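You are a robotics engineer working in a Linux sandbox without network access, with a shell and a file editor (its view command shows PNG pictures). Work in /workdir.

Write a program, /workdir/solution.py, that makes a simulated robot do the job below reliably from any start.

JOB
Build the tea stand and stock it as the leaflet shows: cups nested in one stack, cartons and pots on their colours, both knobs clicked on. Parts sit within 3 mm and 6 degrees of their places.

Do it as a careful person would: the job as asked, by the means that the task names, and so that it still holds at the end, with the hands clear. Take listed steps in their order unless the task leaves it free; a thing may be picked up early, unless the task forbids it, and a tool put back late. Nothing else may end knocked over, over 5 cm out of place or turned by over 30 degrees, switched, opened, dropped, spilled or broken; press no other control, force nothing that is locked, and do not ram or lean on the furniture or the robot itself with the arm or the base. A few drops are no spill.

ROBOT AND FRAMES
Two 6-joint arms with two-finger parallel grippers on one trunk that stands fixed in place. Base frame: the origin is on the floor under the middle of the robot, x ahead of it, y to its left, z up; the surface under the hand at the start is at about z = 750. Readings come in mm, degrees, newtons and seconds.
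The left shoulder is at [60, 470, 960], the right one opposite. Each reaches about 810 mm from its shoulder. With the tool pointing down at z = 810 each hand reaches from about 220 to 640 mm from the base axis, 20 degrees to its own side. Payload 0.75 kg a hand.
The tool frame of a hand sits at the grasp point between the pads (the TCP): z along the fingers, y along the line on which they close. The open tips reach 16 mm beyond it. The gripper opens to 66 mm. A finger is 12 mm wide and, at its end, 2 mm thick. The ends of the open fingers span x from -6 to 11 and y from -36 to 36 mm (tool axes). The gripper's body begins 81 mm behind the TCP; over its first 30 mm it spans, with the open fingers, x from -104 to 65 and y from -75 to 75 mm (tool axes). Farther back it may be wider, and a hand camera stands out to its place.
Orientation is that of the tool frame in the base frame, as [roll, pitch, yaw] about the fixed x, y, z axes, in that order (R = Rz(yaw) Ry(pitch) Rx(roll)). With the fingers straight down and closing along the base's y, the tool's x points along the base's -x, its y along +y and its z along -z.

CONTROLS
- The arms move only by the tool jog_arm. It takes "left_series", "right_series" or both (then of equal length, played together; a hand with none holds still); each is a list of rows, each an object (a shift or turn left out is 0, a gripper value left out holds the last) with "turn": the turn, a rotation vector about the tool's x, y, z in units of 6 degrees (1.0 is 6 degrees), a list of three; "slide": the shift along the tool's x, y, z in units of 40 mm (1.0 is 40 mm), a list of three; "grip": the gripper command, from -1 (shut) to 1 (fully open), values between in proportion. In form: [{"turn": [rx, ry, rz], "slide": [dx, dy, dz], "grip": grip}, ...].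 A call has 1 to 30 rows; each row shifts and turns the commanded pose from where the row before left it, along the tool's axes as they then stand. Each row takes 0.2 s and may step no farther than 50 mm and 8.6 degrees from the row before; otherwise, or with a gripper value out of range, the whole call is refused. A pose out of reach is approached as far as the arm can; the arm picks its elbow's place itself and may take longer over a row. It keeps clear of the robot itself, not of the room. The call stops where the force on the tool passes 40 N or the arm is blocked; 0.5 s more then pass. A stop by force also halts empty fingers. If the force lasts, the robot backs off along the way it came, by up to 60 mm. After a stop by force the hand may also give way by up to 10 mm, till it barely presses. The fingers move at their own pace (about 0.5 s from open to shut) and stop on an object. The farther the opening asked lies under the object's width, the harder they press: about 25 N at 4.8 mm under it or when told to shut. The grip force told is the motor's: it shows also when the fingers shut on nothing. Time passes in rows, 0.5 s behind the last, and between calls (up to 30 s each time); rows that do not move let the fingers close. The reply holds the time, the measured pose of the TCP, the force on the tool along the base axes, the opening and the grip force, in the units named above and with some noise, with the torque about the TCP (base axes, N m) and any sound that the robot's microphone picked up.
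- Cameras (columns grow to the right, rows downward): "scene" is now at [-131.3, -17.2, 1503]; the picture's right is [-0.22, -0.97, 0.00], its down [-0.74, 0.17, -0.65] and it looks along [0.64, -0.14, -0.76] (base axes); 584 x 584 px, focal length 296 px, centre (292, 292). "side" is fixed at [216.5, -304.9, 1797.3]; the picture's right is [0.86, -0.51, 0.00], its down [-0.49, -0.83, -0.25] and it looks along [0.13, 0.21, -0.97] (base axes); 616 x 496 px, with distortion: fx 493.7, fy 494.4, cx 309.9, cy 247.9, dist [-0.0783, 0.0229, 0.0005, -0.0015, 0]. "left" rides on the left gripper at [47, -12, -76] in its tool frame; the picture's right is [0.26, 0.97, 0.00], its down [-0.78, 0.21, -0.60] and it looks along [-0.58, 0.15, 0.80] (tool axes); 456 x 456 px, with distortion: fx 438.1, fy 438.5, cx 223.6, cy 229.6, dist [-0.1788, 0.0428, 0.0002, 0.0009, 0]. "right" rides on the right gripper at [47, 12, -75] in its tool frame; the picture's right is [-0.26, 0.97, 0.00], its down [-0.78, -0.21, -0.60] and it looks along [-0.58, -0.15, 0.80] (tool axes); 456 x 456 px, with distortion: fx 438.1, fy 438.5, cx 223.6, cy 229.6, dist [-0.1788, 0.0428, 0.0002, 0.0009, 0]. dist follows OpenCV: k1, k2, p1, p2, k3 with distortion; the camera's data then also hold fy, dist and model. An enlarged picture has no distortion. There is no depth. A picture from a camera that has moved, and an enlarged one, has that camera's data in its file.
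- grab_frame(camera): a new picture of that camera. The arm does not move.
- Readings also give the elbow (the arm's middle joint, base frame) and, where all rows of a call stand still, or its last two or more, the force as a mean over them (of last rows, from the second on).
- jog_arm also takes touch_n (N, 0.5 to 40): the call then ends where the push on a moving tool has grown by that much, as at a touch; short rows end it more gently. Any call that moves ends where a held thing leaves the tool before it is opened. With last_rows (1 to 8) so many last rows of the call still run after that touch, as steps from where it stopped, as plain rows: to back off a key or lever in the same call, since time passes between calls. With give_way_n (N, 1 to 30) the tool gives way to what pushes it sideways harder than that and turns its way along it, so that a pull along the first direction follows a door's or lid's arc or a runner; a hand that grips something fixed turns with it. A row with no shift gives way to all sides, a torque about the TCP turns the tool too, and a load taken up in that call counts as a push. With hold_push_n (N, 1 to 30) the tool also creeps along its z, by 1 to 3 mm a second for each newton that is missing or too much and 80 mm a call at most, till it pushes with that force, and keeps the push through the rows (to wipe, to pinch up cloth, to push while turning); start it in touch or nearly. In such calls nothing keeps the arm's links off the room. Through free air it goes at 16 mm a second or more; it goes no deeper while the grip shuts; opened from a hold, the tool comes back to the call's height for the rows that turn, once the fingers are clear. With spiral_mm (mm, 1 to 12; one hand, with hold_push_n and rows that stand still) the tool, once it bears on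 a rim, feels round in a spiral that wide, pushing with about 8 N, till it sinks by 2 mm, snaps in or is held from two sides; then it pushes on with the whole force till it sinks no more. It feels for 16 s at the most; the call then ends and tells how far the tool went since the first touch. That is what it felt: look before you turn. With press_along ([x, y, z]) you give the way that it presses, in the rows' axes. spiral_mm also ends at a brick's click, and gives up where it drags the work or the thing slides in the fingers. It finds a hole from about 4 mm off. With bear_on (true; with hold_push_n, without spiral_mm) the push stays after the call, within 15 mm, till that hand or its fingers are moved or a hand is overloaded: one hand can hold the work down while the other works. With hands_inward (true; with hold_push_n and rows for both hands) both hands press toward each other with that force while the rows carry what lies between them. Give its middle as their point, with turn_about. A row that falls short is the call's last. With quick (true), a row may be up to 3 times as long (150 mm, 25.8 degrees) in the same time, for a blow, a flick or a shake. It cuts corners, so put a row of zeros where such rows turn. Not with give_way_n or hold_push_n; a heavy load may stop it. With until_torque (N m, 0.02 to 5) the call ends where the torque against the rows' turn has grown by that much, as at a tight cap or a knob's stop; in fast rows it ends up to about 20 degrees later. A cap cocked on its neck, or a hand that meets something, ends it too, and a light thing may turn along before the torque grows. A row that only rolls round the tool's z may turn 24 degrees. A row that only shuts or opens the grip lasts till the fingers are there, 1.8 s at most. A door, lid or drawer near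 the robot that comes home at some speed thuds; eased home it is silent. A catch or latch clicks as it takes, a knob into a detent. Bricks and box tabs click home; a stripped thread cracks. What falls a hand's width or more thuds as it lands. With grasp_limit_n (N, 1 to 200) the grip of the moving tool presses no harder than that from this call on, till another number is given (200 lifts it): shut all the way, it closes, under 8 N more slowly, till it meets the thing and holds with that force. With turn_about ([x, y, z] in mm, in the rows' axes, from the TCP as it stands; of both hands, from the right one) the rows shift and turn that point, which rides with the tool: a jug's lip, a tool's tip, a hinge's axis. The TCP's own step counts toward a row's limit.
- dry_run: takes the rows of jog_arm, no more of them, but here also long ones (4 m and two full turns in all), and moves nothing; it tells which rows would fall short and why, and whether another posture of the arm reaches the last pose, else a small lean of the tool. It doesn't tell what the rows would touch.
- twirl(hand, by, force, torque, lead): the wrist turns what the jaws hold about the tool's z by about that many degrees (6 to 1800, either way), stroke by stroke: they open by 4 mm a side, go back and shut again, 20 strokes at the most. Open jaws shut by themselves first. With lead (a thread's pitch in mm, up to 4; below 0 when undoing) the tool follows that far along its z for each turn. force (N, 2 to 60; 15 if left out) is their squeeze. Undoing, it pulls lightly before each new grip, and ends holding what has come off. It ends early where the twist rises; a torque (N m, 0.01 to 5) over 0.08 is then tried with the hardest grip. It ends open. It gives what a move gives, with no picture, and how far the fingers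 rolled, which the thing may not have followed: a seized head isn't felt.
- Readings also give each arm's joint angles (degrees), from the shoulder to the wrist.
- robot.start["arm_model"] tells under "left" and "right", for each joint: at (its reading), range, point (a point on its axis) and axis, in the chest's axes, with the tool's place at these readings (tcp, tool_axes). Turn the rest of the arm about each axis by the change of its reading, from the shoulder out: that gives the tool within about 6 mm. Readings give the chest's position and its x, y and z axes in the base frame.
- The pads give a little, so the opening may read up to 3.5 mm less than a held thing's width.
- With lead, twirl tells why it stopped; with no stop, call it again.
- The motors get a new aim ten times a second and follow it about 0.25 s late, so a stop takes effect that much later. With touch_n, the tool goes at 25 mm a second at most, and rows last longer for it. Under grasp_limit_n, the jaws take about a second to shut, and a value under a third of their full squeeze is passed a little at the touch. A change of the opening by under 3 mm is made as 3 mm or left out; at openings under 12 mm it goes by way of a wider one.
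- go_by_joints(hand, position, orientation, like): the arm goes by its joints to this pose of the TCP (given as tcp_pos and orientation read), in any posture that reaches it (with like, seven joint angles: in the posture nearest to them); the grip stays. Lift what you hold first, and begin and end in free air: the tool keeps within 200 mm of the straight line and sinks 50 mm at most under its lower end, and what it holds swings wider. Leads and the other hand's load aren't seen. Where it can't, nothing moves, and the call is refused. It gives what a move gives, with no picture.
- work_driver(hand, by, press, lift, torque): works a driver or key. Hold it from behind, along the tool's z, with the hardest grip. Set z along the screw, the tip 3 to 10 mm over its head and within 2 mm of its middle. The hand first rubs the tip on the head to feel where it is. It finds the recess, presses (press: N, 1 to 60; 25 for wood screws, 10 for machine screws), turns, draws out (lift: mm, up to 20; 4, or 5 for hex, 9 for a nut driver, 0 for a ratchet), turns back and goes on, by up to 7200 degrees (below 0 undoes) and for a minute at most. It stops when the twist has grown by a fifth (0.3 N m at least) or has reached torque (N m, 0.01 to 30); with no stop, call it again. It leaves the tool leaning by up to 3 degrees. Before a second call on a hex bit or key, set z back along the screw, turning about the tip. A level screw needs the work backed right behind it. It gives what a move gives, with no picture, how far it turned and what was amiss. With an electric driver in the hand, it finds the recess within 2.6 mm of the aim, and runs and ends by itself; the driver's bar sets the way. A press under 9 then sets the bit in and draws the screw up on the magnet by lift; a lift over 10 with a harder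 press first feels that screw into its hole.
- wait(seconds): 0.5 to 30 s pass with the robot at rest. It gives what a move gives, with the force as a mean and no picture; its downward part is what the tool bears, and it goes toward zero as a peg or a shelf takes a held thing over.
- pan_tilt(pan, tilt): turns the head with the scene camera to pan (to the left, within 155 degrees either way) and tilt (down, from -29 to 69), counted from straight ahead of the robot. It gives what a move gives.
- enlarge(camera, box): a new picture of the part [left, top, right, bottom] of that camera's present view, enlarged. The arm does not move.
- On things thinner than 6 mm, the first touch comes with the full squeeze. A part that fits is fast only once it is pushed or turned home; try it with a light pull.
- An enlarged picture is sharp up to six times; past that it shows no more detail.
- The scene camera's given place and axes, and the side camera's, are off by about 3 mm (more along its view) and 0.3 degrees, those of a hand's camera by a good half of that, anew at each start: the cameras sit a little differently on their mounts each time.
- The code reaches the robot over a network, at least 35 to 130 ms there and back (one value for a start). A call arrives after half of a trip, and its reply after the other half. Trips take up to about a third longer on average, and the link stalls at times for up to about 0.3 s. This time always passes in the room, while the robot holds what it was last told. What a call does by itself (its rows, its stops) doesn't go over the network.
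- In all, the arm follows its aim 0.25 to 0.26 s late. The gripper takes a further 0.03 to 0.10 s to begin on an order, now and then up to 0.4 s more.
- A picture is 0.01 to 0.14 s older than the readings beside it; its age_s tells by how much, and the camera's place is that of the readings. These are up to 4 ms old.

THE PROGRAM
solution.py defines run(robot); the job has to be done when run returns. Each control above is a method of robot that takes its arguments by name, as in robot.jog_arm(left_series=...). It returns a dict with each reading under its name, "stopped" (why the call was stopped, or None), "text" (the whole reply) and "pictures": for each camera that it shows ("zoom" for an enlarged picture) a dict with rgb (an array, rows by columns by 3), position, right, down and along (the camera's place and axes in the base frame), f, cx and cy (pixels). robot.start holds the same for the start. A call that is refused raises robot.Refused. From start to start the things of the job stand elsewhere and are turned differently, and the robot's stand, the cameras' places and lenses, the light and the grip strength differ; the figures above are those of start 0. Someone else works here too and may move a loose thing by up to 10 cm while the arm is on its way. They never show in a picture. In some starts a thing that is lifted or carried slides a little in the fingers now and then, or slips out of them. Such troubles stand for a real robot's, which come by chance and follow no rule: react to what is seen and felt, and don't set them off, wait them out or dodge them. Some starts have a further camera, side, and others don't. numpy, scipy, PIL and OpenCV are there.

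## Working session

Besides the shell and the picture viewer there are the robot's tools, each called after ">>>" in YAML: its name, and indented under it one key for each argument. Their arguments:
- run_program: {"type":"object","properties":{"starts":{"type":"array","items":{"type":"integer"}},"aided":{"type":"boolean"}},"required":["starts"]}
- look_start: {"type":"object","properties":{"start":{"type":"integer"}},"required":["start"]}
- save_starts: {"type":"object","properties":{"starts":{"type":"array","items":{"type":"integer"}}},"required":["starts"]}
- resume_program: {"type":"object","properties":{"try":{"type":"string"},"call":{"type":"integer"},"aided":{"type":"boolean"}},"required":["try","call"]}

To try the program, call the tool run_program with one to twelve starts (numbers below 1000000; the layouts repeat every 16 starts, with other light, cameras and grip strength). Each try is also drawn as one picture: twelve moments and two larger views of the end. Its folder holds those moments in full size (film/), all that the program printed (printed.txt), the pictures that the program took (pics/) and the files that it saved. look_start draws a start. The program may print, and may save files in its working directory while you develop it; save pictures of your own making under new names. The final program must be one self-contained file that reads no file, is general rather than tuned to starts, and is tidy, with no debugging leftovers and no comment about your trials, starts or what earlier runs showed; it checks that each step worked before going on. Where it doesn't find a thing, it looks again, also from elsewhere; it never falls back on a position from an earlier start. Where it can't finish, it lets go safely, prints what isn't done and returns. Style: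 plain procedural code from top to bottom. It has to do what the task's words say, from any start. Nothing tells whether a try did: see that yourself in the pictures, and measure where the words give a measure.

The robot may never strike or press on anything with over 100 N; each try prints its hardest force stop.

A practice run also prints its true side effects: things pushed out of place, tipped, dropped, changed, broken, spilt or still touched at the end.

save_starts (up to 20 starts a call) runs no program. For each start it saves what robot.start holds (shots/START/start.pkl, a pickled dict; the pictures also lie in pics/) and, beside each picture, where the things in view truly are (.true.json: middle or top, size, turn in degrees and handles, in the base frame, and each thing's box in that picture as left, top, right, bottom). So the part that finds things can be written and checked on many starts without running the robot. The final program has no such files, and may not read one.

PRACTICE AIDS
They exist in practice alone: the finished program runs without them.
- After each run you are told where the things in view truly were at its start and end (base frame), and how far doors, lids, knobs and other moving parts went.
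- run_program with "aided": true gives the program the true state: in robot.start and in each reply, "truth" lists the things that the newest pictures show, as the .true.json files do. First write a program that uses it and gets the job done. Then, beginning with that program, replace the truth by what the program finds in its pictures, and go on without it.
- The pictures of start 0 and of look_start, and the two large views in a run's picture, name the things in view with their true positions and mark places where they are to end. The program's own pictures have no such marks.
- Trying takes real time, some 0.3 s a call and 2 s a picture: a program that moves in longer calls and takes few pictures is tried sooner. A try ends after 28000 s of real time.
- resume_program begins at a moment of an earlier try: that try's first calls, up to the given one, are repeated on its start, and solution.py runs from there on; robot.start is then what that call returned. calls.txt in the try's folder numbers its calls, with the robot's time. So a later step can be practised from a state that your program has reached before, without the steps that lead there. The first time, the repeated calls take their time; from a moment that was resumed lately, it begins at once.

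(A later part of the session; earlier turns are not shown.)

```bash
cd /workdir; ls -R runs/002_start0 | head -60; head -c 3500 runs/002_start0/printed.txt; cat runs/002_start0/calls.txt
```

```text
runs/002_start0:
calls.txt
film
film.png
pics
printed.txt
solution.py

runs/002_start0/film:
00_0s.png
01_0s.png
02_0s.png
03_2s.png
04_2s.png
05_2s.png
06_2s.png
07_2s.png
08_2s.png
09_3s.png
10_3s.png
11_3s.png

runs/002_start0/pics:
000_left.json
000_left.png
000_right.json
000_right.png
000_scene.json
000_scene.png
000_side.json
000_side.png
002_scene.json
002_scene.png
003_zoom.json
003_zoom.png
004_zoom.json
004_zoom.png
005_zoom.json
005_zoom.png
006_zoom.json
006_zoom.png
007_zoom.json
007_zoom.png
008_zoom.json
008_zoom.png
009_zoom.json
009_zoom.png
010_zoom.json
010_zoom.png
011_zoom.json
011_zoom.png
012_zoom.json
012_zoom.png
['Refused', 'start']
time_s: 2.0
left_tcp_pos: [290.3, 316.1, 1073.8]
left_orientation: [179.5, -0.6, 179.9]
left_contact_force: [4.2, -4.6, 3.2]
left_ft_torque: [-0.13, -0.08, 0.14]
left_gripper_width: 66.0
left_finger_force: 0.1
left_joint angles: [33.8, -15.0, 0.0, 103.4, -0.1, 92.4, 33.7]
left_elbow: [43.0, 481.0, 1265.1]
right_tcp_pos: [331.9, -495.3, 1071.1]
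right_orientation: [179.9, -1.3, 180.0]
right_contact_force: [3.6, 0.1, -0.6]
right_ft_torque: [0.02, -0.11, -0.11]
right_gripper_width: 66.0
right_finger_force: 0.0
right_joint angles: [-5.3, -15.4, 0.0, 104.3, 0.0, 92.4, -5.4]
right_elbow: [38.3, -468.0, 1264.9]
left joints allow a turn about the tool's z of: [200.0, -140.0]
right joints allow a turn about the tool's z of: [180.0, -170.0]
chest position: [-0.2, 0.0, 959.8]
chest axes: [[1.0, 0.0, 0.0], [0.0, 1.0, 0.0], [0.0, 0.0, 1.0]]
head pan, tilt: [-12.8, 49.4]
dict_keys(['stopped', 'text', 'time_s', 'left_tcp_pos', 'left_orientation', 'left_contact_force', 'left_ft_torque', 'left_gripper_width', 'left_finger_force', 'left_joint angles', 'left_elbow', 'right_tcp_pos', 'right_orientation', 'right_contact_force', 'right_ft_torque', 'right_gripper_width', 'right_finger_force', 'right_joint angles', 'right_elbow', "left joints allow a turn about the tool's z of", "right joints allow a turn about the tool's z of", 'chest position', 'chest axes', 'head pan, tilt', 'truth', 'pictures']) dict_keys([])
taken
dict_keys(['stopped', 'text', 'taken', 'truth', 'pictures']) dict_keys(['scene'])
{'position': array([-131.4,  -17.2, 1503. ]), 'right': array([-0.2223, -0.975 ,  0.    ]), 'down': array([-0.7397,  0.1686, -0.6514]), 'along': array([ 0.6351, -0.1448, -0.7587]), 'f': 1234.9, 'cx': 425.5, 'cy': 675.8, 'age_s': 0.037, 'rgb': (584, 584, 3)}
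{'position': array([-131.4,  -17.2, 1503. ]), 'right': array([-0.2223, -0.975 ,  0.    ]), 'down': array([-0.7397,  0.1686, -0.6514]), 'along': array([ 0.6351, -0.1448, -0.7587]), 'f': 2469.9, 'cx': 851.0, 'cy': 1143.0, 'age_s': 0.04, 'rgb': (584, 584, 3)}
{'position': array([-131.4,  -17.2, 1503. ]), 'right': array([-0.2223, -0.975 ,  0.    ]), 'down': array([-0.7397,  0.1686, -0.6514]), 'along': array([ 0.6351, -0.1448, -0.7587]), 'f': 2469.9, 'cx': 308.7, 'cy': 1143.0, 'age_s': 0.034, 'rgb': (584, 584, 3)}
{'position': array([-131.3,  -17.2, 1503. ]), 'right': array([-0.2223, -0.975 ,  0.    ]), 'down': array([-0.7397,  0.1686, -0.6514]), 'along': array([ 0.6351, -0.1448, -0.7587]), 'f': 2469.9, 'cx': 809.3, 'cy': 892.7, 'age_s': 0.037, 'rgb': (584, 584, 3)}
{'position': array([-131.3,  -17.2, 1503. ]), 'right': array([-0.2223, -0.975 ,  0.    ]), 'down': array([-0.7397,  0.1686, -0.6514]), 'along': array([ 0.6351, -0.1448, -0.7587]), 'f': 2469.9, 'cx': 308.7, 'cy': 892.7, 'age_s': 0.031, 'rgb': (584, 584, 3)}
{'position': array([-131.3,  -17.2, 1503. ]), 'right': array([-0.2223, -0.975 ,  0.    ]), 'down': array([-0.7397,  0.1686, -0.6514]), 'along': array([ 0.6351, -0.1448, -0.7587]), 'f': 1440.8, 'cx': 301.7, 'cy': 253.1, 'age_s': 0.034, 'rgb': (584, 584, 3)}
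{'position': array([-131.3,  -17.2, 1503. ]), 'right': array([-0.2223, -0.975 ,  0.    ]), 'down': array([-0.7397,  0.1686, -0.6514]), 'along': array([ 0.6351, -0.1448, -0.7587]), 'f': 1440.8, 'cx': -87.6, 'cy': 350.4, 'age_s': 0.051, 'rgb': (584, 584, 3)}
{'position': array([-131.3,  -17.2, 1503. ]), 'right': array([-0.2223, -0.975 ,  0.    ]), 'down': array([-0.7397,  0.1686, -0.6514]), 'along': array([ 0.6351, -0.1448, -0.7587]),1 2.0 s jog_arm
2 2.0 s grab_frame
3 2.1 s enlarge
4 2.2 s enlarge
5 2.2 s enlarge
6 2.3 s enlarge
7 2.4 s enlarge
8 2.4 s enlarge
9 2.5 s enlarge
10 2.6 s enlarge
11 2.6 s enlarge
12 2.7 s enlarge
```

```bash
cd /workdir; cat > mont.py <<'EOF'
import sys
from PIL import Image
import numpy as np
def mont(files,out,cols=2,scale=1.0,gain=1.0):
    ims=[Image.open(f).convert('RGB') for f in files]
    ims=[Image.fromarray((255*np.clip(np.asarray(i)/255.*gain,0,1)**0.8).astype(np.uint8)) if gain!=1 else i for i in ims]
    ims=[i.resize((int(i.width*scale),int(i.height*scale)),Image.LANCZOS) for i in ims]
    w=max(i.width for i in ims);h=max(i.height for i in ims)
    rows=(len(ims)+cols-1)//cols
    W=Image.new('RGB',(w*cols,h*rows))
    for k,i in enumerate(ims): W.paste(i,((k%cols)*w,(k//cols)*h))
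    W.save(out)
if __name__=='__main__':
    mont(sys.argv[5:],sys.argv[1],int(sys.argv[2]),float(sys.argv[3]),float(sys.argv[4]))
EOF
P=runs/002_start0/pics; python3 mont.py tmp/a.png 2 1.3 1.4 $P/004_zoom.png $P/005_zoom.png $P/006_zoom.png $P/007_zoom.png;  python3 mont.py tmp/b.png 2 1.3 1.6 $P/008_zoom.png $P/009_zoom.png $P/010_zoom.png $P/012_zoom.png
```

```text
(no output)
```

View /workdir/tmp/a.png

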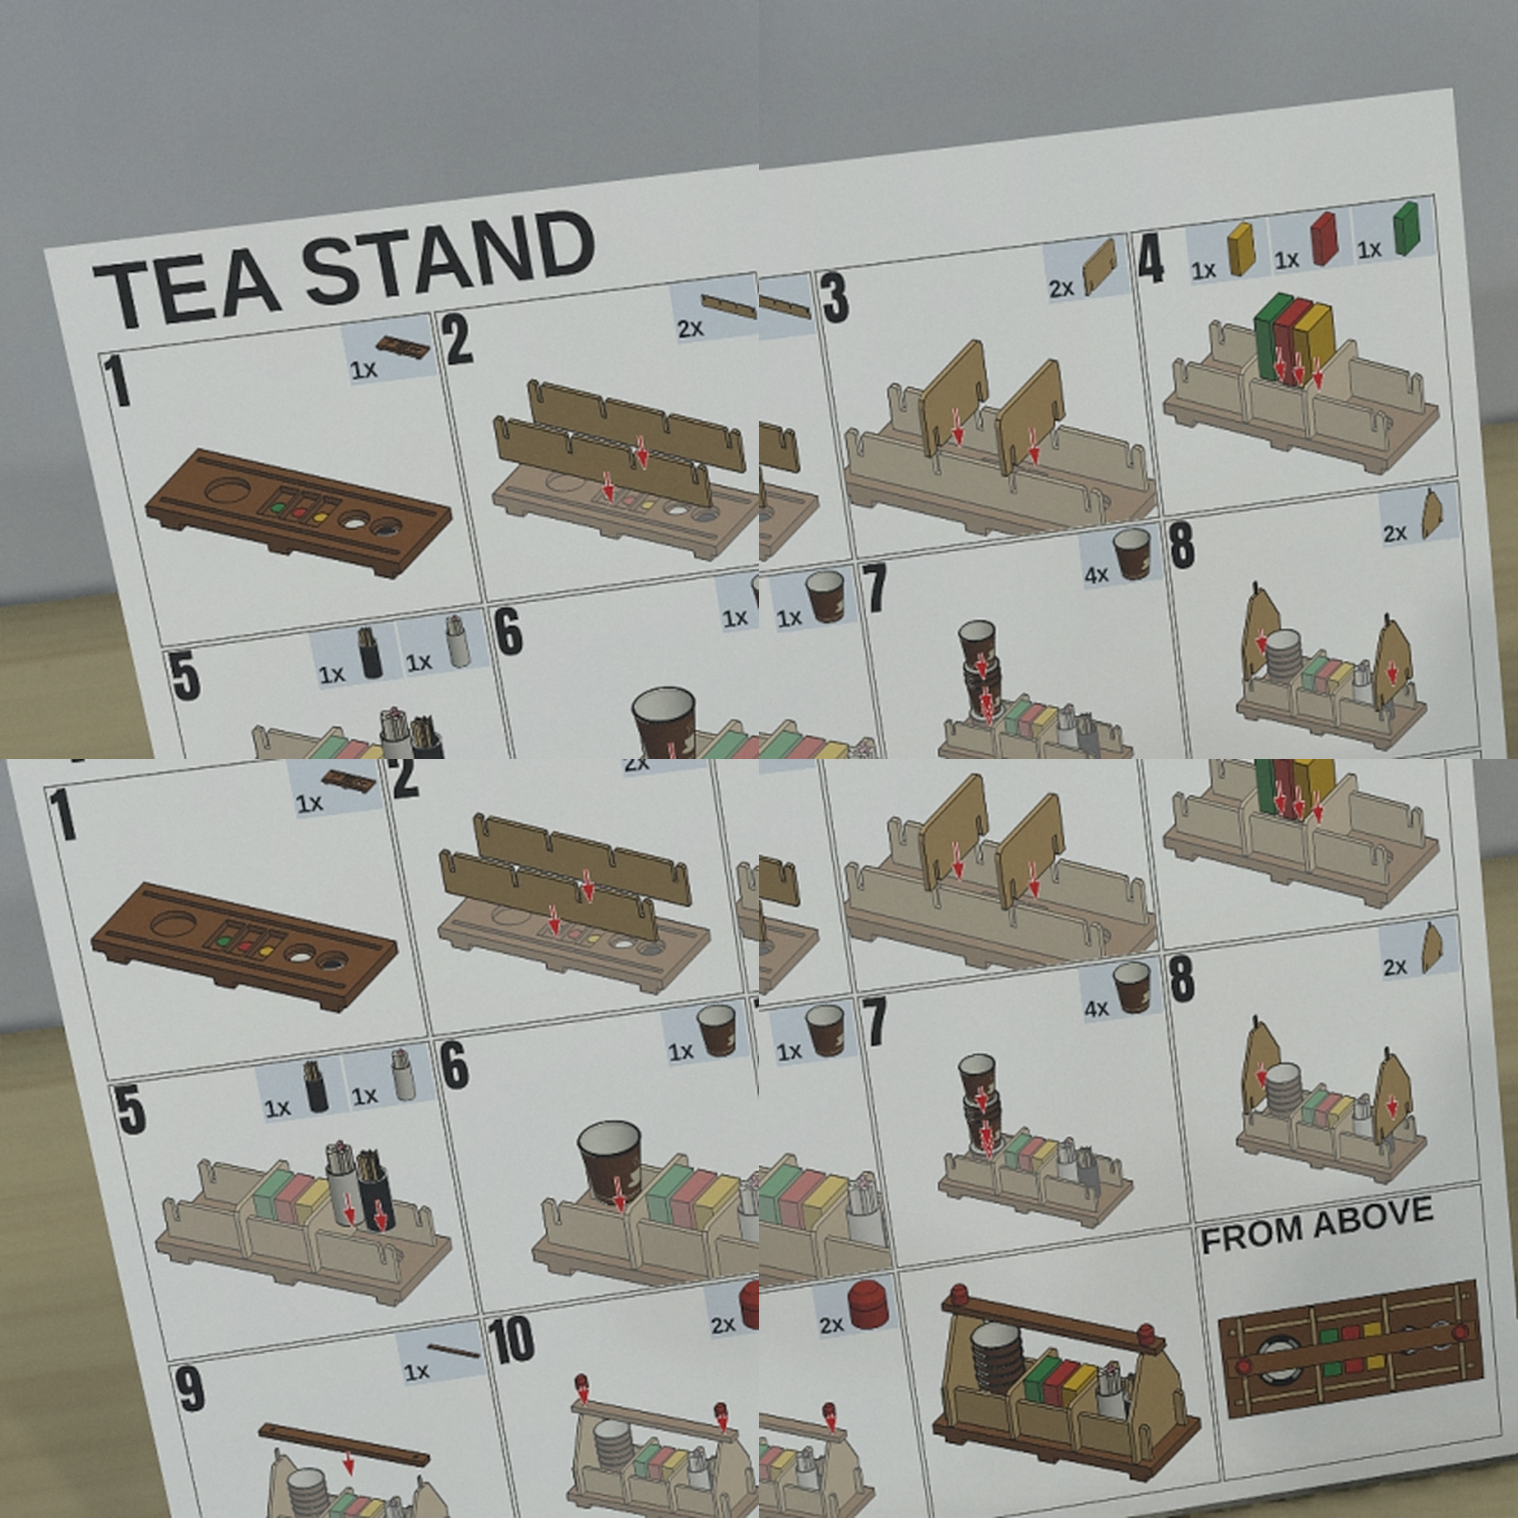

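View /workdir/tmp/b.png

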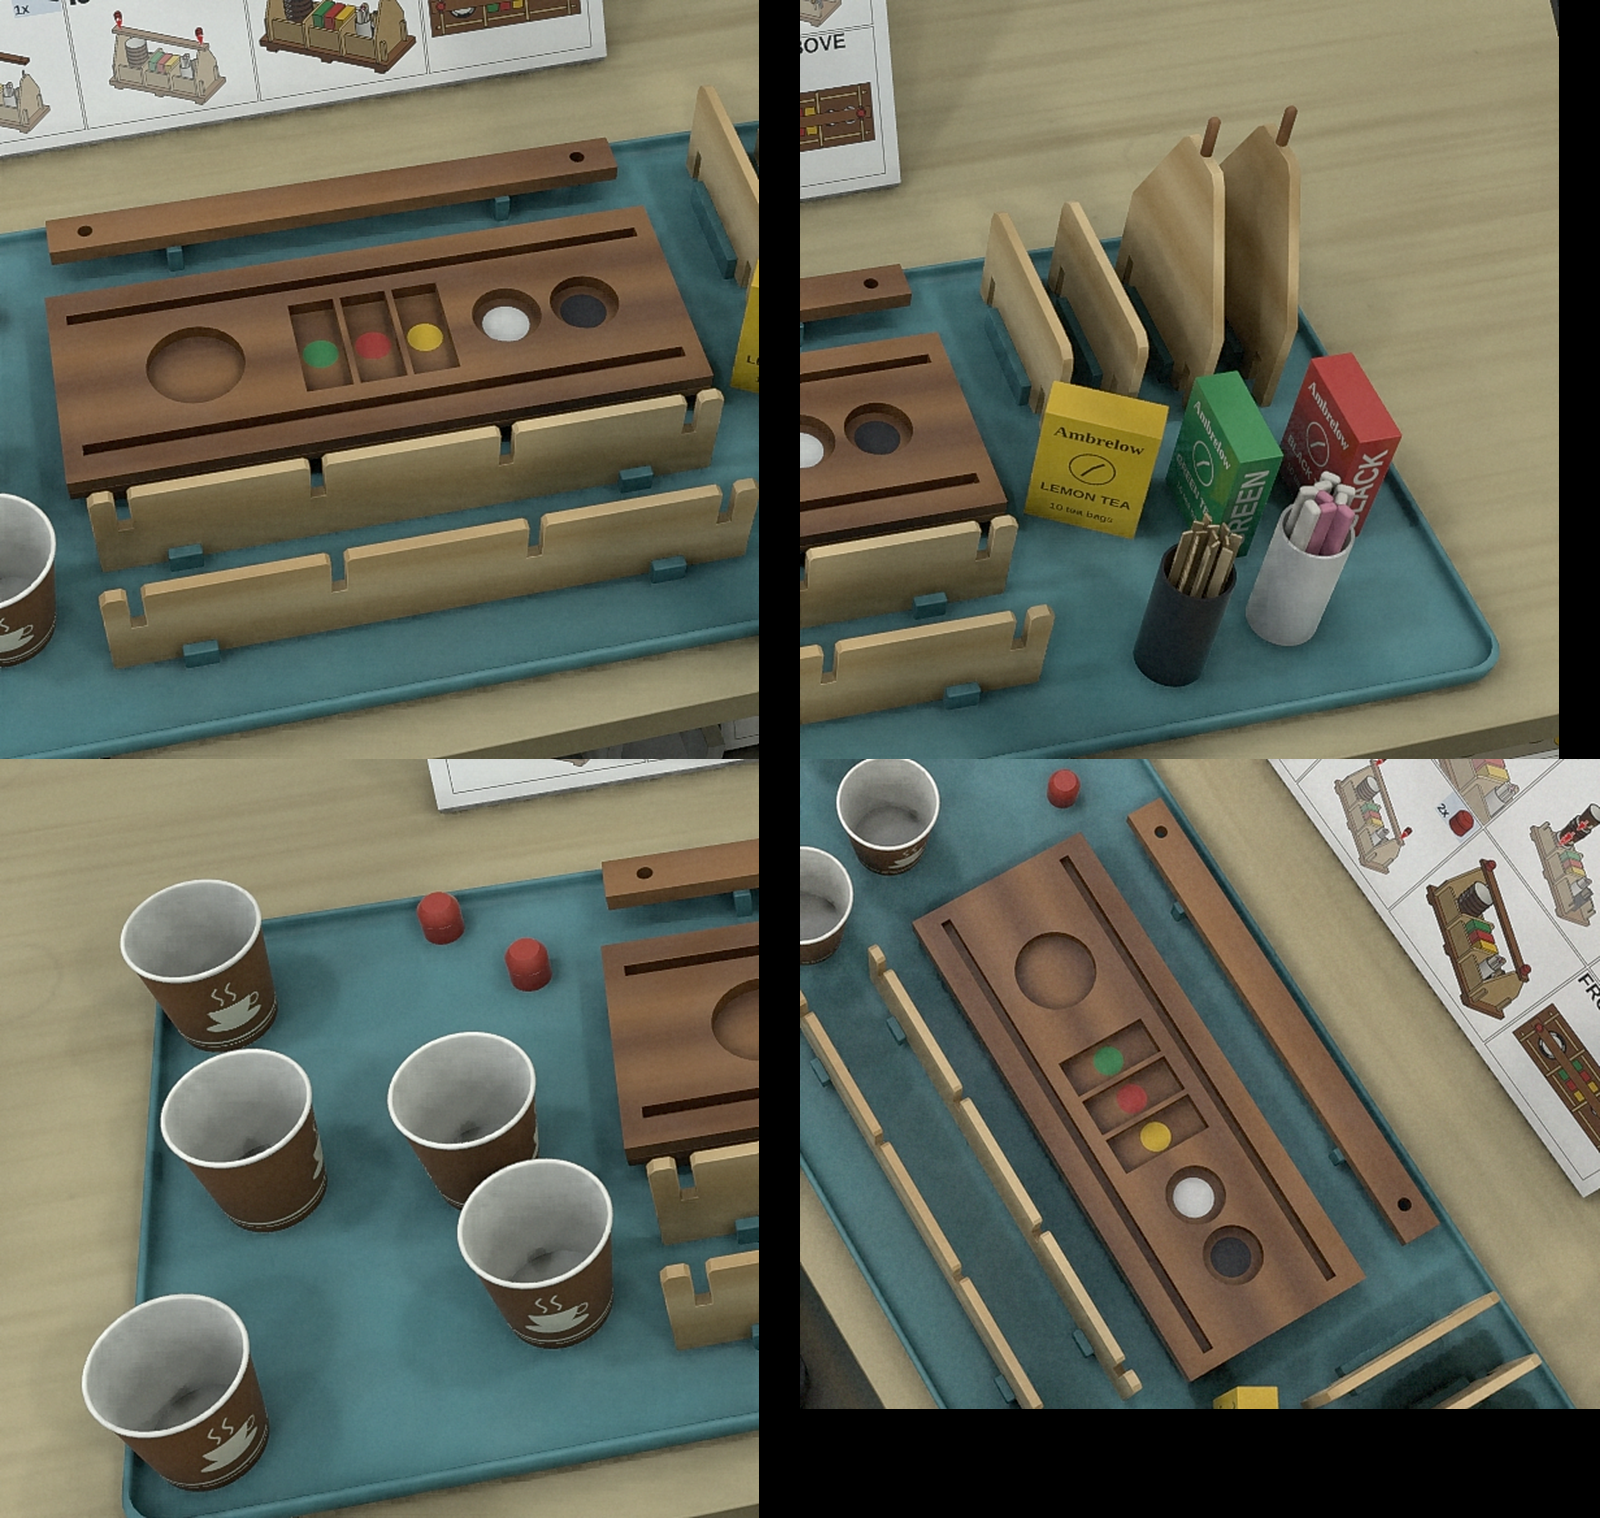

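```bash
cd /workdir; cat > solution.py <<'EOF'
import numpy as np, pickle, time, os
def run(robot):
    print(os.getcwd(), os.cpu_count(), os.path.exists('/workdir/mont.py'))
    def show(tag,r):
        print(tag,r['time_s'],r['right_tcp_pos'],r['right_orientation'],r['right_joint angles'],r['right_contact_force'],r['stopped'])
    show('start',robot.start)
    t=time.time()
    for i in range(3):
        r=robot.jog_arm(right_series=[{}]); show('zero',r)
    print('real',time.time()-t)
    for i in range(12):
        r=robot.jog_arm(right_series=[{"slide":[-1/40,0,0]}]); show('+x1',r)
    for i in range(16):
        r=robot.jog_arm(right_series=[{"slide":[1/40,0,0]}]); show('-x1',r)
    r=robot.wait(seconds=3); show('wait',r)
    for i in range(8):
        r=robot.jog_arm(right_series=[{"slide":[0,0,2/40]}]); show('down2',r)
    for i in range(8):
        r=robot.jog_arm(right_series=[{"slide":[0,0,-2/40]}]); show('up2',r)
    for i in range(6):
        r=robot.jog_arm(right_series=[{"turn":[0,0,0.5/6]}]); show('rz',r)
    for i in range(8):
        r=robot.jog_arm(right_series=[{"turn":[0,0,-0.5/6]}]); show('-rz',r)
    print('real',time.time()-t)
    r=robot.dry_run(right_series=[{"slide":[-10,0,0]}]); print(r['text']); print({k:v for k,v in r.items() if k not in('text','truth')})
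    r=robot.grab_frame(camera='right')
    print('real',time.time()-t)
EOF
```

```text
(no output)
```

>>> run_program:
  starts: [0]

```text
start 0: the program ran to its end; ended at 49 s after 64 calls; force stops 0; side effects: none; picture: runs/003_start0/film.png
truly, at the start (base frame, mm): stand base middle [467.0, -141.0, 768.0], turned -91.0 degrees; long wall middle [374.0, -139.0, 783.0], turned -91.0 degrees; long wall middle [321.0, -139.0, 783.0], turned -91.0 degrees; short divider middle [515.0, -347.0, 788.0], turned -91.0 degrees; short divider middle [514.0, -387.0, 788.0], turned -91.0 degrees; tall end panel middle [514.0, -427.0, 833.0], turned -91.0 degrees; tall end panel middle [513.0, -467.0, 833.0], turned -91.0 degrees; top rail middle [570.0, -142.0, 776.0], turned -91.0 degrees; small tea cup middle [321.0, 199.0, 786.0], turned -145.0 degrees; small tea cup middle [441.0, 175.0, 786.0], turned -91.0 degrees; small tea cup middle [548.0, 196.0, 786.0], turned 22.0 degrees; small tea cup middle [355.0, 57.0, 786.0], turned 1.0 degrees; small tea cup middle [429.0, 82.0, 786.0], turned -91.0 degrees; tea carton middle [392.0, -405.0, 794.0], turned -91.0 degrees; tea carton middle [391.0, -465.0, 794.0], turned -91.0 degrees; tea carton middle [410.0, -345.0, 794.0], turned 149.0 degrees
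truly, at the end (base frame, mm): stand base middle [467.0, -141.0, 768.0], turned -91.0 degrees; long wall middle [374.0, -139.0, 783.0], turned -91.0 degrees; long wall middle [321.0, -139.0, 783.0], turned -91.0 degrees; short divider middle [515.0, -347.0, 788.0], turned -91.0 degrees; short divider middle [514.0, -387.0, 788.0], turned -91.0 degrees; tall end panel middle [514.0, -427.0, 833.0], turned -91.0 degrees; tall end panel middle [513.0, -467.0, 833.0], turned -91.0 degrees; top rail middle [570.0, -142.0, 776.0], turned -91.0 degrees; small tea cup middle [321.0, 199.0, 786.0], turned -145.0 degrees; small tea cup middle [441.0, 175.0, 786.0], turned -91.0 degrees; small tea cup middle [548.0, 196.0, 786.0], turned 22.0 degrees; small tea cup middle [355.0, 57.0, 786.0], turned 1.0 degrees; small tea cup middle [429.0, 82.0, 786.0], turned -91.0 degrees; tea carton middle [392.0, -405.0, 794.0], turned -91.0 degrees; tea carton middle [391.0, -465.0, 794.0], turned -91.0 degrees; tea carton middle [410.0, -345.0, 794.0], turned 149.0 degrees
8.9] [-178.9, -1.5, -179.8] [38.6, -2.3, 0.0, 96.8, 0.1, 87.4, 38.3] [-1.1, -1.7, -4.3] None
up2 37.1 [325.1, -257.6, 1040.1] [-178.8, -1.6, -179.8] [38.6, -2.3, 0.0, 96.6, 0.1, 87.7, 38.3] [-0.7, -1.3, -4.3] None
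up2 37.9 [324.8, -258.0, 1042.0] [-178.8, -1.7, -179.8] [38.6, -2.3, 0.0, 96.2, 0.1, 88.2, 38.3] [0.7, -0.5, -4.5] None
up2 38.6 [325.3, -257.6, 1045.1] [-178.9, -1.5, -179.8] [38.6, -2.3, 0.0, 95.7, 0.1, 88.6, 38.3] [-0.3, -0.6, -5.6] None
rz 39.4 [325.4, -257.9, 1045.2] [-178.8, -1.5, 179.8] [38.6, -2.3, 0.0, 95.7, 0.0, 88.6, 38.8] [1.0, -0.4, -3.3] None
rz 40.1 [325.6, -257.6, 1046.9] [-178.8, -1.5, 179.5] [38.6, -2.4, 0.0, 95.3, 0.0, 89.0, 39.1] [-2.7, -1.7, -5.3] None
rz 40.8 [326.3, -256.0, 1047.0] [-179.0, -1.1, 179.0] [38.8, -2.4, 0.0, 95.3, 0.0, 88.6, 39.7] [3.9, 1.2, 1.2] None
rz 41.6 [326.2, -256.1, 1047.1] [-178.9, -1.1, 178.7] [38.8, -2.4, 0.0, 95.3, -0.1, 88.6, 40.1] [2.8, 2.0, -0.2] None
rz 42.3 [325.9, -256.2, 1047.2] [-178.9, -1.1, 177.8] [38.8, -2.4, 0.0, 95.3, 0.0, 88.7, 40.9] [0.8, -1.1, -2.8] None
rz 43.1 [325.8, -256.1, 1047.3] [-178.9, -1.2, 177.7] [38.8, -2.4, 0.0, 95.3, 0.0, 88.7, 41.0] [1.6, 1.5, -2.2] None
-rz 43.8 [326.0, -255.8, 1047.4] [-179.0, -1.1, 177.7] [38.8, -2.4, 0.0, 95.3, 0.0, 88.6, 41.0] [3.7, 3.1, 0.9] None
-rz 44.6 [325.7, -256.5, 1047.6] [-178.9, -1.2, 177.8] [38.8, -2.4, 0.0, 95.3, 0.0, 88.7, 40.9] [0.4, -1.2, -2.2] None
-rz 45.3 [326.0, -256.2, 1047.6] [-179.0, -1.1, 178.6] [38.8, -2.4, 0.0, 95.3, 0.0, 88.6, 40.1] [2.5, 2.6, -0.7] None
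-rz 46.0 [325.7, -256.5, 1047.7] [-178.9, -1.2, 178.8] [38.8, -2.4, 0.0, 95.3, 0.0, 88.8, 39.9] [-1.7, -1.1, -3.1] None
-rz 46.8 [326.0, -256.3, 1047.8] [-179.1, -1.1, 179.6] [38.8, -2.4, 0.0, 95.3, 0.0, 88.7, 39.1] [2.8, 2.4, 0.0] None
-rz 47.5 [325.7, -256.6, 1047.9] [-179.0, -1.2, 179.7] [38.8, -2.4, 0.0, 95.2, 0.0, 88.8, 39.0] [-1.2, -0.8, -2.4] None
-rz 48.3 [325.9, -256.4, 1048.0] [-179.0, -1.2, -179.4] [38.8, -2.4, 0.0, 95.2, 0.0, 88.7, 38.1] [-1.4, -1.0, -2.3] None
-rz 49.0 [325.6, -256.8, 1048.1] [-178.9, -1.3, -179.1] [38.8, -2.4, 0.0, 95.2, 0.0, 88.9, 37.9] [-3.5, -1.2, -2.9] None
real 36.350404024124146
right hand would fall short: row 1 (row 1: the arm is stretched; short by 185.0 mm and 0.0 degrees; no clear posture reaches the last pose from here)
{'stopped': None, 'right hand would fall short': 'row 1 (row 1: the arm is stretched; short by 185.0 mm and 0.0 degrees; no clear posture reaches the last pose from here)', 'pictures': {}}
real 37.36203861236572
```

```bash
cd /workdir; cat runs/003_start0/printed.txt | tr -d ',[]'
```

```text
/workdir/runs/003_start0 2 True
start 0.0 330.3 -256.0 1049.9 -179.3 -0.8 -179.8 38.4 -2.0 0.0 94.4 0.0 88.8 38.1 -0.6 0.3 -0.2 None
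zero 0.8 330.0 -255.6 1049.9 -179.4 -0.9 -179.8 38.4 -2.0 0.0 94.4 0.1 88.8 38.1 0.0 0.8 0.4 None
zero 1.5 330.0 -255.7 1049.9 -179.4 -0.9 -179.8 38.4 -2.0 0.0 94.4 0.1 88.8 38.1 -0.6 -0.1 0.6 None
zero 2.2 330.0 -255.7 1049.9 -179.4 -0.9 -179.8 38.4 -2.0 0.0 94.4 0.1 88.8 38.1 -0.7 1.0 -0.1 None
real 1.5476832389831543
+x1 3.0 330.1 -255.7 1049.9 -179.4 -0.9 -179.8 38.4 -2.0 0.0 94.4 0.1 88.8 38.1 -3.1 -0.3 -0.6 None
+x1 3.7 330.1 -255.7 1049.9 -179.4 -0.9 -179.8 38.4 -2.0 0.0 94.4 0.1 88.8 38.1 -2.1 -1.1 -1.1 None
+x1 4.5 330.9 -256.4 1049.9 -179.4 -0.9 -179.8 38.2 -2.0 0.0 94.3 0.1 88.7 37.9 -4.7 -2.9 -0.5 None
+x1 5.2 332.0 -255.7 1049.0 -179.3 -1.0 -179.8 38.2 -1.6 0.0 94.1 0.1 88.8 37.9 -7.5 -4.7 -4.2 None
+x1 6.0 332.4 -255.6 1049.1 -179.3 -1.0 -179.8 38.1 -1.5 0.0 94.0 0.1 88.8 37.8 -7.6 -4.1 -4.0 None
+x1 6.7 334.2 -255.9 1048.9 -179.3 -1.0 -179.8 37.9 -1.3 0.0 93.7 0.1 88.9 37.7 -7.7 -4.6 -3.7 None
+x1 7.5 335.1 -256.5 1049.2 -179.3 -1.0 -179.8 37.7 -1.3 0.0 93.7 0.1 88.9 37.5 -6.0 -3.6 -3.5 None
+x1 8.2 335.6 -256.4 1049.1 -179.3 -1.0 -179.8 37.7 -1.2 0.0 93.6 0.1 88.9 37.4 -7.3 -4.6 -4.6 None
+x1 9.0 336.6 -256.4 1049.1 -179.3 -1.0 -179.8 37.6 -1.0 0.0 93.4 0.1 88.9 37.4 -6.9 -4.5 -4.5 None
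+x1 9.7 337.7 -256.2 1049.0 -179.3 -1.0 -179.8 37.5 -0.9 0.0 93.2 0.1 88.9 37.3 -6.7 -3.3 -4.2 None
+x1 10.4 338.4 -255.9 1049.3 -179.4 -1.0 -179.8 37.5 -0.8 0.0 93.0 0.1 89.0 37.2 -7.3 -4.1 -3.7 None
+x1 11.2 340.1 -256.1 1049.2 -179.4 -1.0 -179.8 37.3 -0.5 0.0 92.7 0.1 89.0 37.0 -7.3 -4.4 -5.2 None
-x1 11.9 340.2 -256.1 1049.2 -179.4 -1.0 -179.8 37.3 -0.5 0.0 92.7 0.1 89.0 37.0 -2.6 -1.7 -2.0 None
-x1 12.7 340.2 -256.1 1049.2 -179.4 -1.0 -179.8 37.3 -0.5 0.0 92.7 0.1 89.0 37.0 -0.6 -0.9 -1.0 None
-x1 13.4 340.2 -256.1 1049.2 -179.4 -1.0 -179.8 37.3 -0.5 0.0 92.7 0.1 89.0 37.0 0.5 1.0 0.6 None
-x1 14.2 340.2 -256.1 1049.2 -179.4 -1.0 -179.8 37.3 -0.5 0.0 92.7 0.1 89.0 37.0 3.6 2.5 1.5 None
-x1 14.9 340.1 -256.1 1049.2 -179.4 -1.0 -179.8 37.3 -0.5 0.0 92.7 0.1 89.0 37.0 5.0 3.6 2.7 None
-x1 15.7 339.5 -256.2 1048.1 -179.3 -1.2 -179.8 37.3 -0.5 0.0 92.9 0.1 89.0 37.1 9.0 5.1 3.0 None
-x1 16.4 338.3 -255.4 1048.6 -179.3 -1.1 -179.8 37.5 -0.7 0.0 93.1 0.1 88.9 37.3 8.8 5.4 2.5 None
-x1 17.2 336.6 -256.5 1048.2 -179.2 -1.2 -179.8 37.6 -1.0 0.0 93.5 0.1 88.9 37.4 8.7 5.2 3.4 None
-x1 17.9 336.2 -256.3 1048.4 -179.2 -1.2 -179.8 37.7 -1.0 0.0 93.5 0.1 88.9 37.5 7.9 4.4 1.8 None
-x1 18.7 335.4 -255.9 1048.0 -179.2 -1.2 -179.8 37.8 -1.0 0.0 93.5 0.1 88.9 37.5 7.4 4.1 1.9 None
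-x1 19.4 334.5 -255.3 1048.9 -179.3 -1.1 -179.8 38.0 -1.2 0.0 93.6 0.1 88.9 37.7 7.8 5.2 3.0 None
-x1 20.1 332.6 -256.0 1048.4 -179.2 -1.2 -179.8 38.1 -1.5 0.0 94.0 0.1 88.9 37.8 7.9 4.4 2.6 None
-x1 20.9 332.1 -256.0 1048.1 -179.2 -1.2 -179.8 38.1 -1.5 0.0 94.1 0.1 88.8 37.9 7.6 4.7 4.1 None
-x1 21.6 330.6 -255.9 1048.1 -179.2 -1.2 -179.8 38.3 -1.7 0.0 94.4 0.1 88.8 38.0 8.2 5.3 3.1 None
-x1 22.4 330.2 -255.8 1048.5 -179.2 -1.1 -179.8 38.4 -1.8 0.0 94.4 0.1 88.8 38.1 7.4 3.4 1.2 None
-x1 23.1 328.3 -256.0 1048.8 -179.2 -1.1 -179.8 38.5 -2.1 0.0 94.7 0.1 88.8 38.3 8.0 5.8 3.1 None
wait 26.7 327.9 -256.2 1048.7 -179.2 -1.1 -179.8 38.6 -2.2 0.0 94.8 0.1 88.8 38.3 6.6 5.0 3.4 None
down2 27.4 327.9 -255.8 1047.3 -179.3 -1.1 -179.8 38.6 -2.2 0.0 95.1 0.1 88.5 38.3 6.5 4.5 3.5 None
down2 28.2 328.0 -255.7 1045.9 -179.3 -1.0 -179.8 38.6 -2.2 0.0 95.4 0.1 88.1 38.3 7.0 5.4 2.6 None
down2 28.9 328.1 -256.0 1043.9 -179.3 -1.0 -179.8 38.6 -2.2 0.0 95.8 0.1 87.7 38.3 6.9 4.7 3.3 None
down2 29.7 328.0 -256.0 1042.0 -179.3 -1.0 -179.8 38.6 -2.2 0.0 96.1 0.1 87.3 38.3 6.6 4.2 2.8 None
down2 30.4 327.8 -256.1 1040.2 -179.3 -1.0 -179.8 38.6 -2.3 0.0 96.5 0.1 87.0 38.3 6.1 4.5 3.3 None
down2 31.1 328.0 -255.7 1038.5 -179.4 -0.8 -179.8 38.6 -2.3 0.0 96.8 0.1 86.5 38.3 6.4 2.9 2.1 None
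down2 31.9 327.7 -256.3 1036.4 -179.4 -0.9 -179.8 38.6 -2.3 0.0 97.3 0.1 86.1 38.3 5.5 3.3 2.8 None
down2 32.6 327.5 -256.3 1034.5 -179.4 -0.9 -179.8 38.6 -2.3 0.0 97.6 0.1 85.8 38.3 6.1 3.3 3.4 None
up2 33.4 327.1 -256.6 1034.4 -179.3 -1.0 -179.8 38.6 -2.3 0.0 97.7 0.1 85.9 38.3 4.4 3.8 0.2 None
up2 34.1 325.8 -257.3 1034.4 -179.0 -1.3 -179.8 38.6 -2.3 0.0 97.7 0.1 86.3 38.3 2.6 0.0 -2.2 None
up2 34.9 325.2 -257.8 1035.1 -178.9 -1.5 -179.8 38.6 -2.3 0.0 97.5 0.1 86.7 38.3 -1.0 -1.5 -4.6 None
up2 35.6 325.2 -258.0 1037.0 -178.9 -1.5 -179.8 38.6 -2.3 0.0 97.2 0.1 87.1 38.3 -0.5 -1.5 -4.8 None
up2 36.4 325.5 -257.7 1038.9 -178.9 -1.5 -179.8 38.6 -2.3 0.0 96.8 0.1 87.4 38.3 -1.1 -1.7 -4.3 None
up2 37.1 325.1 -257.6 1040.1 -178.8 -1.6 -179.8 38.6 -2.3 0.0 96.6 0.1 87.7 38.3 -0.7 -1.3 -4.3 None
up2 37.9 324.8 -258.0 1042.0 -178.8 -1.7 -179.8 38.6 -2.3 0.0 96.2 0.1 88.2 38.3 0.7 -0.5 -4.5 None
up2 38.6 325.3 -257.6 1045.1 -178.9 -1.5 -179.8 38.6 -2.3 0.0 95.7 0.1 88.6 38.3 -0.3 -0.6 -5.6 None
rz 39.4 325.4 -257.9 1045.2 -178.8 -1.5 179.8 38.6 -2.3 0.0 95.7 0.0 88.6 38.8 1.0 -0.4 -3.3 None
rz 40.1 325.6 -257.6 1046.9 -178.8 -1.5 179.5 38.6 -2.4 0.0 95.3 0.0 89.0 39.1 -2.7 -1.7 -5.3 None
rz 40.8 326.3 -256.0 1047.0 -179.0 -1.1 179.0 38.8 -2.4 0.0 95.3 0.0 88.6 39.7 3.9 1.2 1.2 None
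rz 41.6 326.2 -256.1 1047.1 -178.9 -1.1 178.7 38.8 -2.4 0.0 95.3 -0.1 88.6 40.1 2.8 2.0 -0.2 None
rz 42.3 325.9 -256.2 1047.2 -178.9 -1.1 177.8 38.8 -2.4 0.0 95.3 0.0 88.7 40.9 0.8 -1.1 -2.8 None
rz 43.1 325.8 -256.1 1047.3 -178.9 -1.2 177.7 38.8 -2.4 0.0 95.3 0.0 88.7 41.0 1.6 1.5 -2.2 None
-rz 43.8 326.0 -255.8 1047.4 -179.0 -1.1 177.7 38.8 -2.4 0.0 95.3 0.0 88.6 41.0 3.7 3.1 0.9 None
-rz 44.6 325.7 -256.5 1047.6 -178.9 -1.2 177.8 38.8 -2.4 0.0 95.3 0.0 88.7 40.9 0.4 -1.2 -2.2 None
-rz 45.3 326.0 -256.2 1047.6 -179.0 -1.1 178.6 38.8 -2.4 0.0 95.3 0.0 88.6 40.1 2.5 2.6 -0.7 None
-rz 46.0 325.7 -256.5 1047.7 -178.9 -1.2 178.8 38.8 -2.4 0.0 95.3 0.0 88.8 39.9 -1.7 -1.1 -3.1 None
-rz 46.8 326.0 -256.3 1047.8 -179.1 -1.1 179.6 38.8 -2.4 0.0 95.3 0.0 88.7 39.1 2.8 2.4 0.0 None
-rz 47.5 325.7 -256.6 1047.9 -179.0 -1.2 179.7 38.8 -2.4 0.0 95.2 0.0 88.8 39.0 -1.2 -0.8 -2.4 None
-rz 48.3 325.9 -256.4 1048.0 -179.0 -1.2 -179.4 38.8 -2.4 0.0 95.2 0.0 88.7 38.1 -1.4 -1.0 -2.3 None
-rz 49.0 325.6 -256.8 1048.1 -178.9 -1.3 -179.1 38.8 -2.4 0.0 95.2 0.0 88.9 37.9 -3.5 -1.2 -2.9 None
real 36.350404024124146
right hand would fall short: row 1 (row 1: the arm is stretched; short by 185.0 mm and 0.0 degrees; no clear posture reaches the last pose from here)
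{'stopped': None 'right hand would fall short': 'row 1 (row 1: the arm is stretched; short by 185.0 mm and 0.0 degrees; no clear posture reaches the last pose from here)' 'pictures': {}}
real 37.36203861236572
```

```bash
mkdir -p /workdir/src; cd /workdir; cat > src/base0.py <<'EOF'
import numpy as np, cv2, pickle, time
from scipy.spatial.transform import Rotation as Rot
def pose(p=(0,0,0), R=None):
    T=np.eye(4); T[:3,3]=p
    if R is not None: T[:3,:3]=R
    return T
def rotv(v): return cv2.Rodrigues(np.radians(np.asarray(v,float)))[0]
def logr(R): return np.degrees(Rot.from_matrix(R).as_rotvec())
def rpy(a): return Rot.from_euler('xyz',a,degrees=True).as_matrix()
inv=np.linalg.inv
def unit(v): v=np.asarray(v,float); return v/np.linalg.norm(v)
S={}
def read(r,h): return pose(r[h+'_tcp_pos'],rpy(r[h+'_orientation']))
def init(robot):
    S['robot']=robot; S['r']=robot.start; S['log']=[]
    S['cmd']={h:read(robot.start,h) for h in('left','right')}
def rows_to(A,B,step=35,ang=7):
    d=B[:3,3]-A[:3,3]; w=logr(A[:3,:3].T@B[:3,:3])
    n=max(1,int(np.ceil(max(np.linalg.norm(d)/step,np.linalg.norm(w)/ang))))
    rows=[]
    for i in range(n):
        R=A[:3,:3]@rotv(w*i/n)
        rows.append({'slide':(R.T@d/n/40).tolist(),'turn':(w/n/6).tolist()})
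    return rows
def move(h,T,grip=None,**kw):
    rows=rows_to(S['cmd'][h],T)
    if grip is not None: rows[0]['grip']=grip
    while rows:
        r=S['robot'].jog_arm(**{h+'_series':rows[:30]},**kw); rows=rows[30:]
    S['cmd'][h]=T.copy(); S['r']=r
    if r['stopped']: print('STOP',r['stopped'])
    S['log'].append(('move',h,T.copy(),{k:v for k,v in r.items() if k not in('pictures','truth')}))
    return r
def tool(p,z=(0,0,-1),x=(-1,0,0)):
    z=unit(z); x=unit(np.asarray(x,float)-z*np.dot(x,z))
    return pose(p,np.c_[x,np.cross(z,x),z])
def grab(c,box=None):
    R=S['robot']
    p=R.grab_frame(camera=c)['pictures'][c] if box is None else R.enlarge(camera=c,box=[int(b) for b in box])['pictures']['zoom']
    p=dict(p); p['cam']=c; p['r']={k:v for k,v in S['r'].items() if k not in('pictures','truth')}
    S['log'].append(('pic',c,p))
    return p
def camT(p): 
    R=np.c_[p['right'],p['down'],p['along']]; u,_,v=np.linalg.svd(R)
    return pose(p['position'],u@v)
def proj(p,P,C=None):
    C=camT(p) if C is None else C
    X=(np.atleast_2d(P)-C[:3,3])@C[:3,:3]; x=X[:,0]/X[:,2]; y=X[:,1]/X[:,2]
    if 'dist' in p:
        k1,k2,p1,p2,k3=p['dist']; r2=x*x+y*y; g=1+r2*(k1+r2*(k2+r2*k3))
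        x,y=x*g+2*p1*x*y+p2*(r2+2*x*x), y*g+p1*(r2+2*y*y)+2*p2*x*y
    return np.c_[p['f']*x+p['cx'],p.get('fy',p['f'])*y+p['cy']]
def zoom_at(c,P,k):
    p=S['robot'].start['pictures'][c]; H,W=p['rgb'].shape[:2]; u,v=proj(p,P)[0]
    w,h=np.ceil(W/k),np.ceil(H/k)
    l=np.clip(round(u-w/2),0,W-w); t=np.clip(round(v-h/2),0,H-h)
    return grab(c,[l,t,l+w,t+h])
def save(): pickle.dump(S['log'],open('log.pkl','wb'))
EOF
cat > src/e1.py <<'EOF'
def run(robot):
    init(robot)
    move('left',tool([250,400,1080])); move('right',tool([200,-600,1080]))
    for P in ([467,-40,781],[467,-240,781],[540,-140,781],[345,-40,790],[345,-240,790],[514,-400,820],[350,-420,800],[540,70,760],[390,100,790]):
        zoom_at('scene',P,6); zoom_at('side',P,5)
    # right hand over base
    for p,z,x in (([450,-250,900],(0,0,-1),(0,-1,0)),([467,-190,880],(0,-.3,-1),(0,-1,0)),([440,-160,880],(-.4,0,-1),(-1,0,0))):
        move('right',tool([300,-300,1050],z,x)); r=move('right',tool(p,z,x)); print(r['right_tcp_pos'],r['right_orientation']); grab('right')
    move('right',tool([300,-300,1050]))
    # walls from the front
    for y in (-260,-200,-140):
        r=move('right',tool([250,y,860],(0.2,0,-1))); print(r['right_tcp_pos'],r['right_orientation']); grab('right')
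    move('right',tool([300,-300,1050]))
    # dividers from the left side
    r=move('right',tool([470,-280,1050],(0,0,-1),(0,1,0)))
    r=move('right',tool([490,-260,900],(0,-.1,-1),(0,1,0))); print(r['right_tcp_pos'],r['right_orientation']); grab('right')
    r=move('right',tool([490,-260,960],(0,-.3,-1),(0,1,0))); print(r['right_tcp_pos'],r['right_orientation']); grab('right')
    move('right',tool([450,-300,1080]))
    move('right',tool([450,-600,1080],(0,0,-1),(0,-1,0)))
    r=move('right',tool([510,-590,930],(0,.3,-1),(0,-1,0))); print(r['right_tcp_pos'],r['right_orientation']); grab('right')
    r=move('right',tool([510,-560,850],(0,.3,-1),(0,-1,0))); print(r['right_tcp_pos'],r['right_orientation']); grab('right')
    move('right',tool([450,-600,1080],(0,0,-1),(0,-1,0)))
    move('right',tool([200,-400,1080]))
    r=move('right',tool([230,-400,860],(0.3,0,-1))); print(r['right_tcp_pos'],r['right_orientation']); grab('right')
    move('right',tool([200,-400,1080]))
    move('left',tool([450,100,1000],(0,0,-1),(-1,1,0)))
    r=move('left',tool([500,90,880],(.2,-.2,-1),(-1,1,0))); print(r['left_tcp_pos'],r['left_orientation']); grab('left')
    move('left',tool([450,100,1000]))
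    move('left',tool([240,200,1000]))
    r=move('left',tool([240,200,840],(.3,0,-1))); grab('left')
    move('left',tool([240,200,1000]))
    # grippers
    move('left',tool([330,130,1000],(0,-1,-.4),(0,0,-1)))
    move('right',tool([330,-250,1000]))
    grab('left'); zoom_at('scene',[330,-250,1080],3);zoom_at('side',[330,-250,1080],2)
    move('right',tool([330,-250,1000],(0,0,-1),(0,-1,0)))
    grab('left'); zoom_at('scene',[330,-250,1080],3);
    move('right',tool([330,-250,1000],(0,0,-1),(0,-1,0)),grip=-1);robot.wait(seconds=1)
    grab('left');grab('right')
    save()
EOF
cat src/base0.py src/e1.py > solution.py
```

```text
(no output)
```

>>> run_program:
  starts: [0]

```text
start 0: the program ran to its end; ended at 77 s after 73 calls; force stops 0; side effects: none; picture: runs/004_start0/film.png
truly, at the start (base frame, mm): stand base middle [467.0, -141.0, 768.0], turned -91.0 degrees; long wall middle [374.0, -139.0, 783.0], turned -91.0 degrees; long wall middle [321.0, -139.0, 783.0], turned -91.0 degrees; short divider middle [515.0, -347.0, 788.0], turned -91.0 degrees; short divider middle [514.0, -387.0, 788.0], turned -91.0 degrees; tall end panel middle [514.0, -427.0, 833.0], turned -91.0 degrees; tall end panel middle [513.0, -467.0, 833.0], turned -91.0 degrees; top rail middle [570.0, -142.0, 776.0], turned -91.0 degrees; small tea cup middle [321.0, 199.0, 786.0], turned -145.0 degrees; small tea cup middle [441.0, 175.0, 786.0], turned -91.0 degrees; small tea cup middle [548.0, 196.0, 786.0], turned 22.0 degrees; small tea cup middle [355.0, 57.0, 786.0], turned 1.0 degrees; small tea cup middle [429.0, 82.0, 786.0], turned -91.0 degrees; tea carton middle [392.0, -405.0, 794.0], turned -91.0 degrees; tea carton middle [391.0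, -465.0, 794.0], turned -91.0 degrees; tea carton middle [410.0, -345.0, 794.0], turned 149.0 degrees
truly, at the end (base frame, mm): stand base middle [467.0, -141.0, 768.0], turned -91.0 degrees; long wall middle [374.0, -139.0, 783.0], turned -91.0 degrees; long wall middle [321.0, -139.0, 783.0], turned -91.0 degrees; short divider middle [515.0, -347.0, 788.0], turned -91.0 degrees; short divider middle [514.0, -387.0, 788.0], turned -91.0 degrees; tall end panel middle [514.0, -427.0, 833.0], turned -91.0 degrees; tall end panel middle [513.0, -467.0, 833.0], turned -91.0 degrees; top rail middle [570.0, -142.0, 776.0], turned -91.0 degrees; small tea cup middle [321.0, 199.0, 786.0], turned -145.0 degrees; small tea cup middle [441.0, 175.0, 786.0], turned -91.0 degrees; small tea cup middle [548.0, 196.0, 786.0], turned 22.0 degrees; small tea cup middle [355.0, 57.0, 786.0], turned 1.0 degrees; small tea cup middle [429.0, 82.0, 786.0], turned -91.0 degrees; tea carton middle [392.0, -405.0, 794.0], turned -91.0 degrees; tea carton middle [391.0, -465.0, 794.0], turned -91.0 degrees; tea carton middle [410.0, -345.0, 794.0], turned 149.0 degrees
[446.2, -249.6, 898.5] [179.7, -0.1, -90.1]
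[462.8, -189.9, 880.7] [179.7, -16.8, -90.0]
[436.7, -163.2, 879.0] [-179.5, -22.0, -179.9]
[254.3, -259.4, 865.6] [179.5, 11.7, 179.7]
[250.8, -205.1, 860.5] [-179.8, 11.4, -180.0]
[251.3, -143.6, 860.0] [-179.6, 11.6, -179.8]
[493.5, -261.7, 905.7] [179.8, 5.3, 89.9]
[488.2, -262.4, 961.5] [-179.8, 16.2, 90.0]
[510.7, -584.6, 932.7] [-180.0, 17.0, -90.0]
[509.9, -558.5, 852.3] [-180.0, 17.1, -90.4]
[231.7, -399.9, 864.1] [179.3, 17.1, 179.2]
[499.7, 88.1, 884.7] [-179.4, 16.0, 135.1]
```

```bash
cd /workdir; ls runs/004_start0/pics/*.png | xargs -n1 basename | tr '\n' ' '; P=runs/004_start0/pics; F=$(ls $P/*_right.png $P/*_left.png | grep -v 000 | sort | head -12); python3 mont.py tmp/a.png 4 1 2.0 $F;  F=$(ls $P/*.png | sort | tail -9); python3 mont.py tmp/b.png 3 1 2.5 $F
```

```text
000_left.png 000_right.png 000_scene.png 000_side.png 004_zoom.png 005_zoom.png 006_zoom.png 007_zoom.png 008_zoom.png 009_zoom.png 010_zoom.png 011_zoom.png 012_zoom.png 013_zoom.png 014_zoom.png 015_zoom.png 016_zoom.png 017_zoom.png 018_zoom.png 019_zoom.png 020_zoom.png 021_zoom.png 025_right.png 028_right.png 032_right.png 036_right.png 038_right.png 040_right.png 045_right.png 047_right.png 052_right.png 055_right.png 060_right.png 065_left.png 070_left.png 075_left.png 076_zoom.png 077_zoom.png 080_left.png 081_zoom.png 084_left.png 085_right.png 
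```

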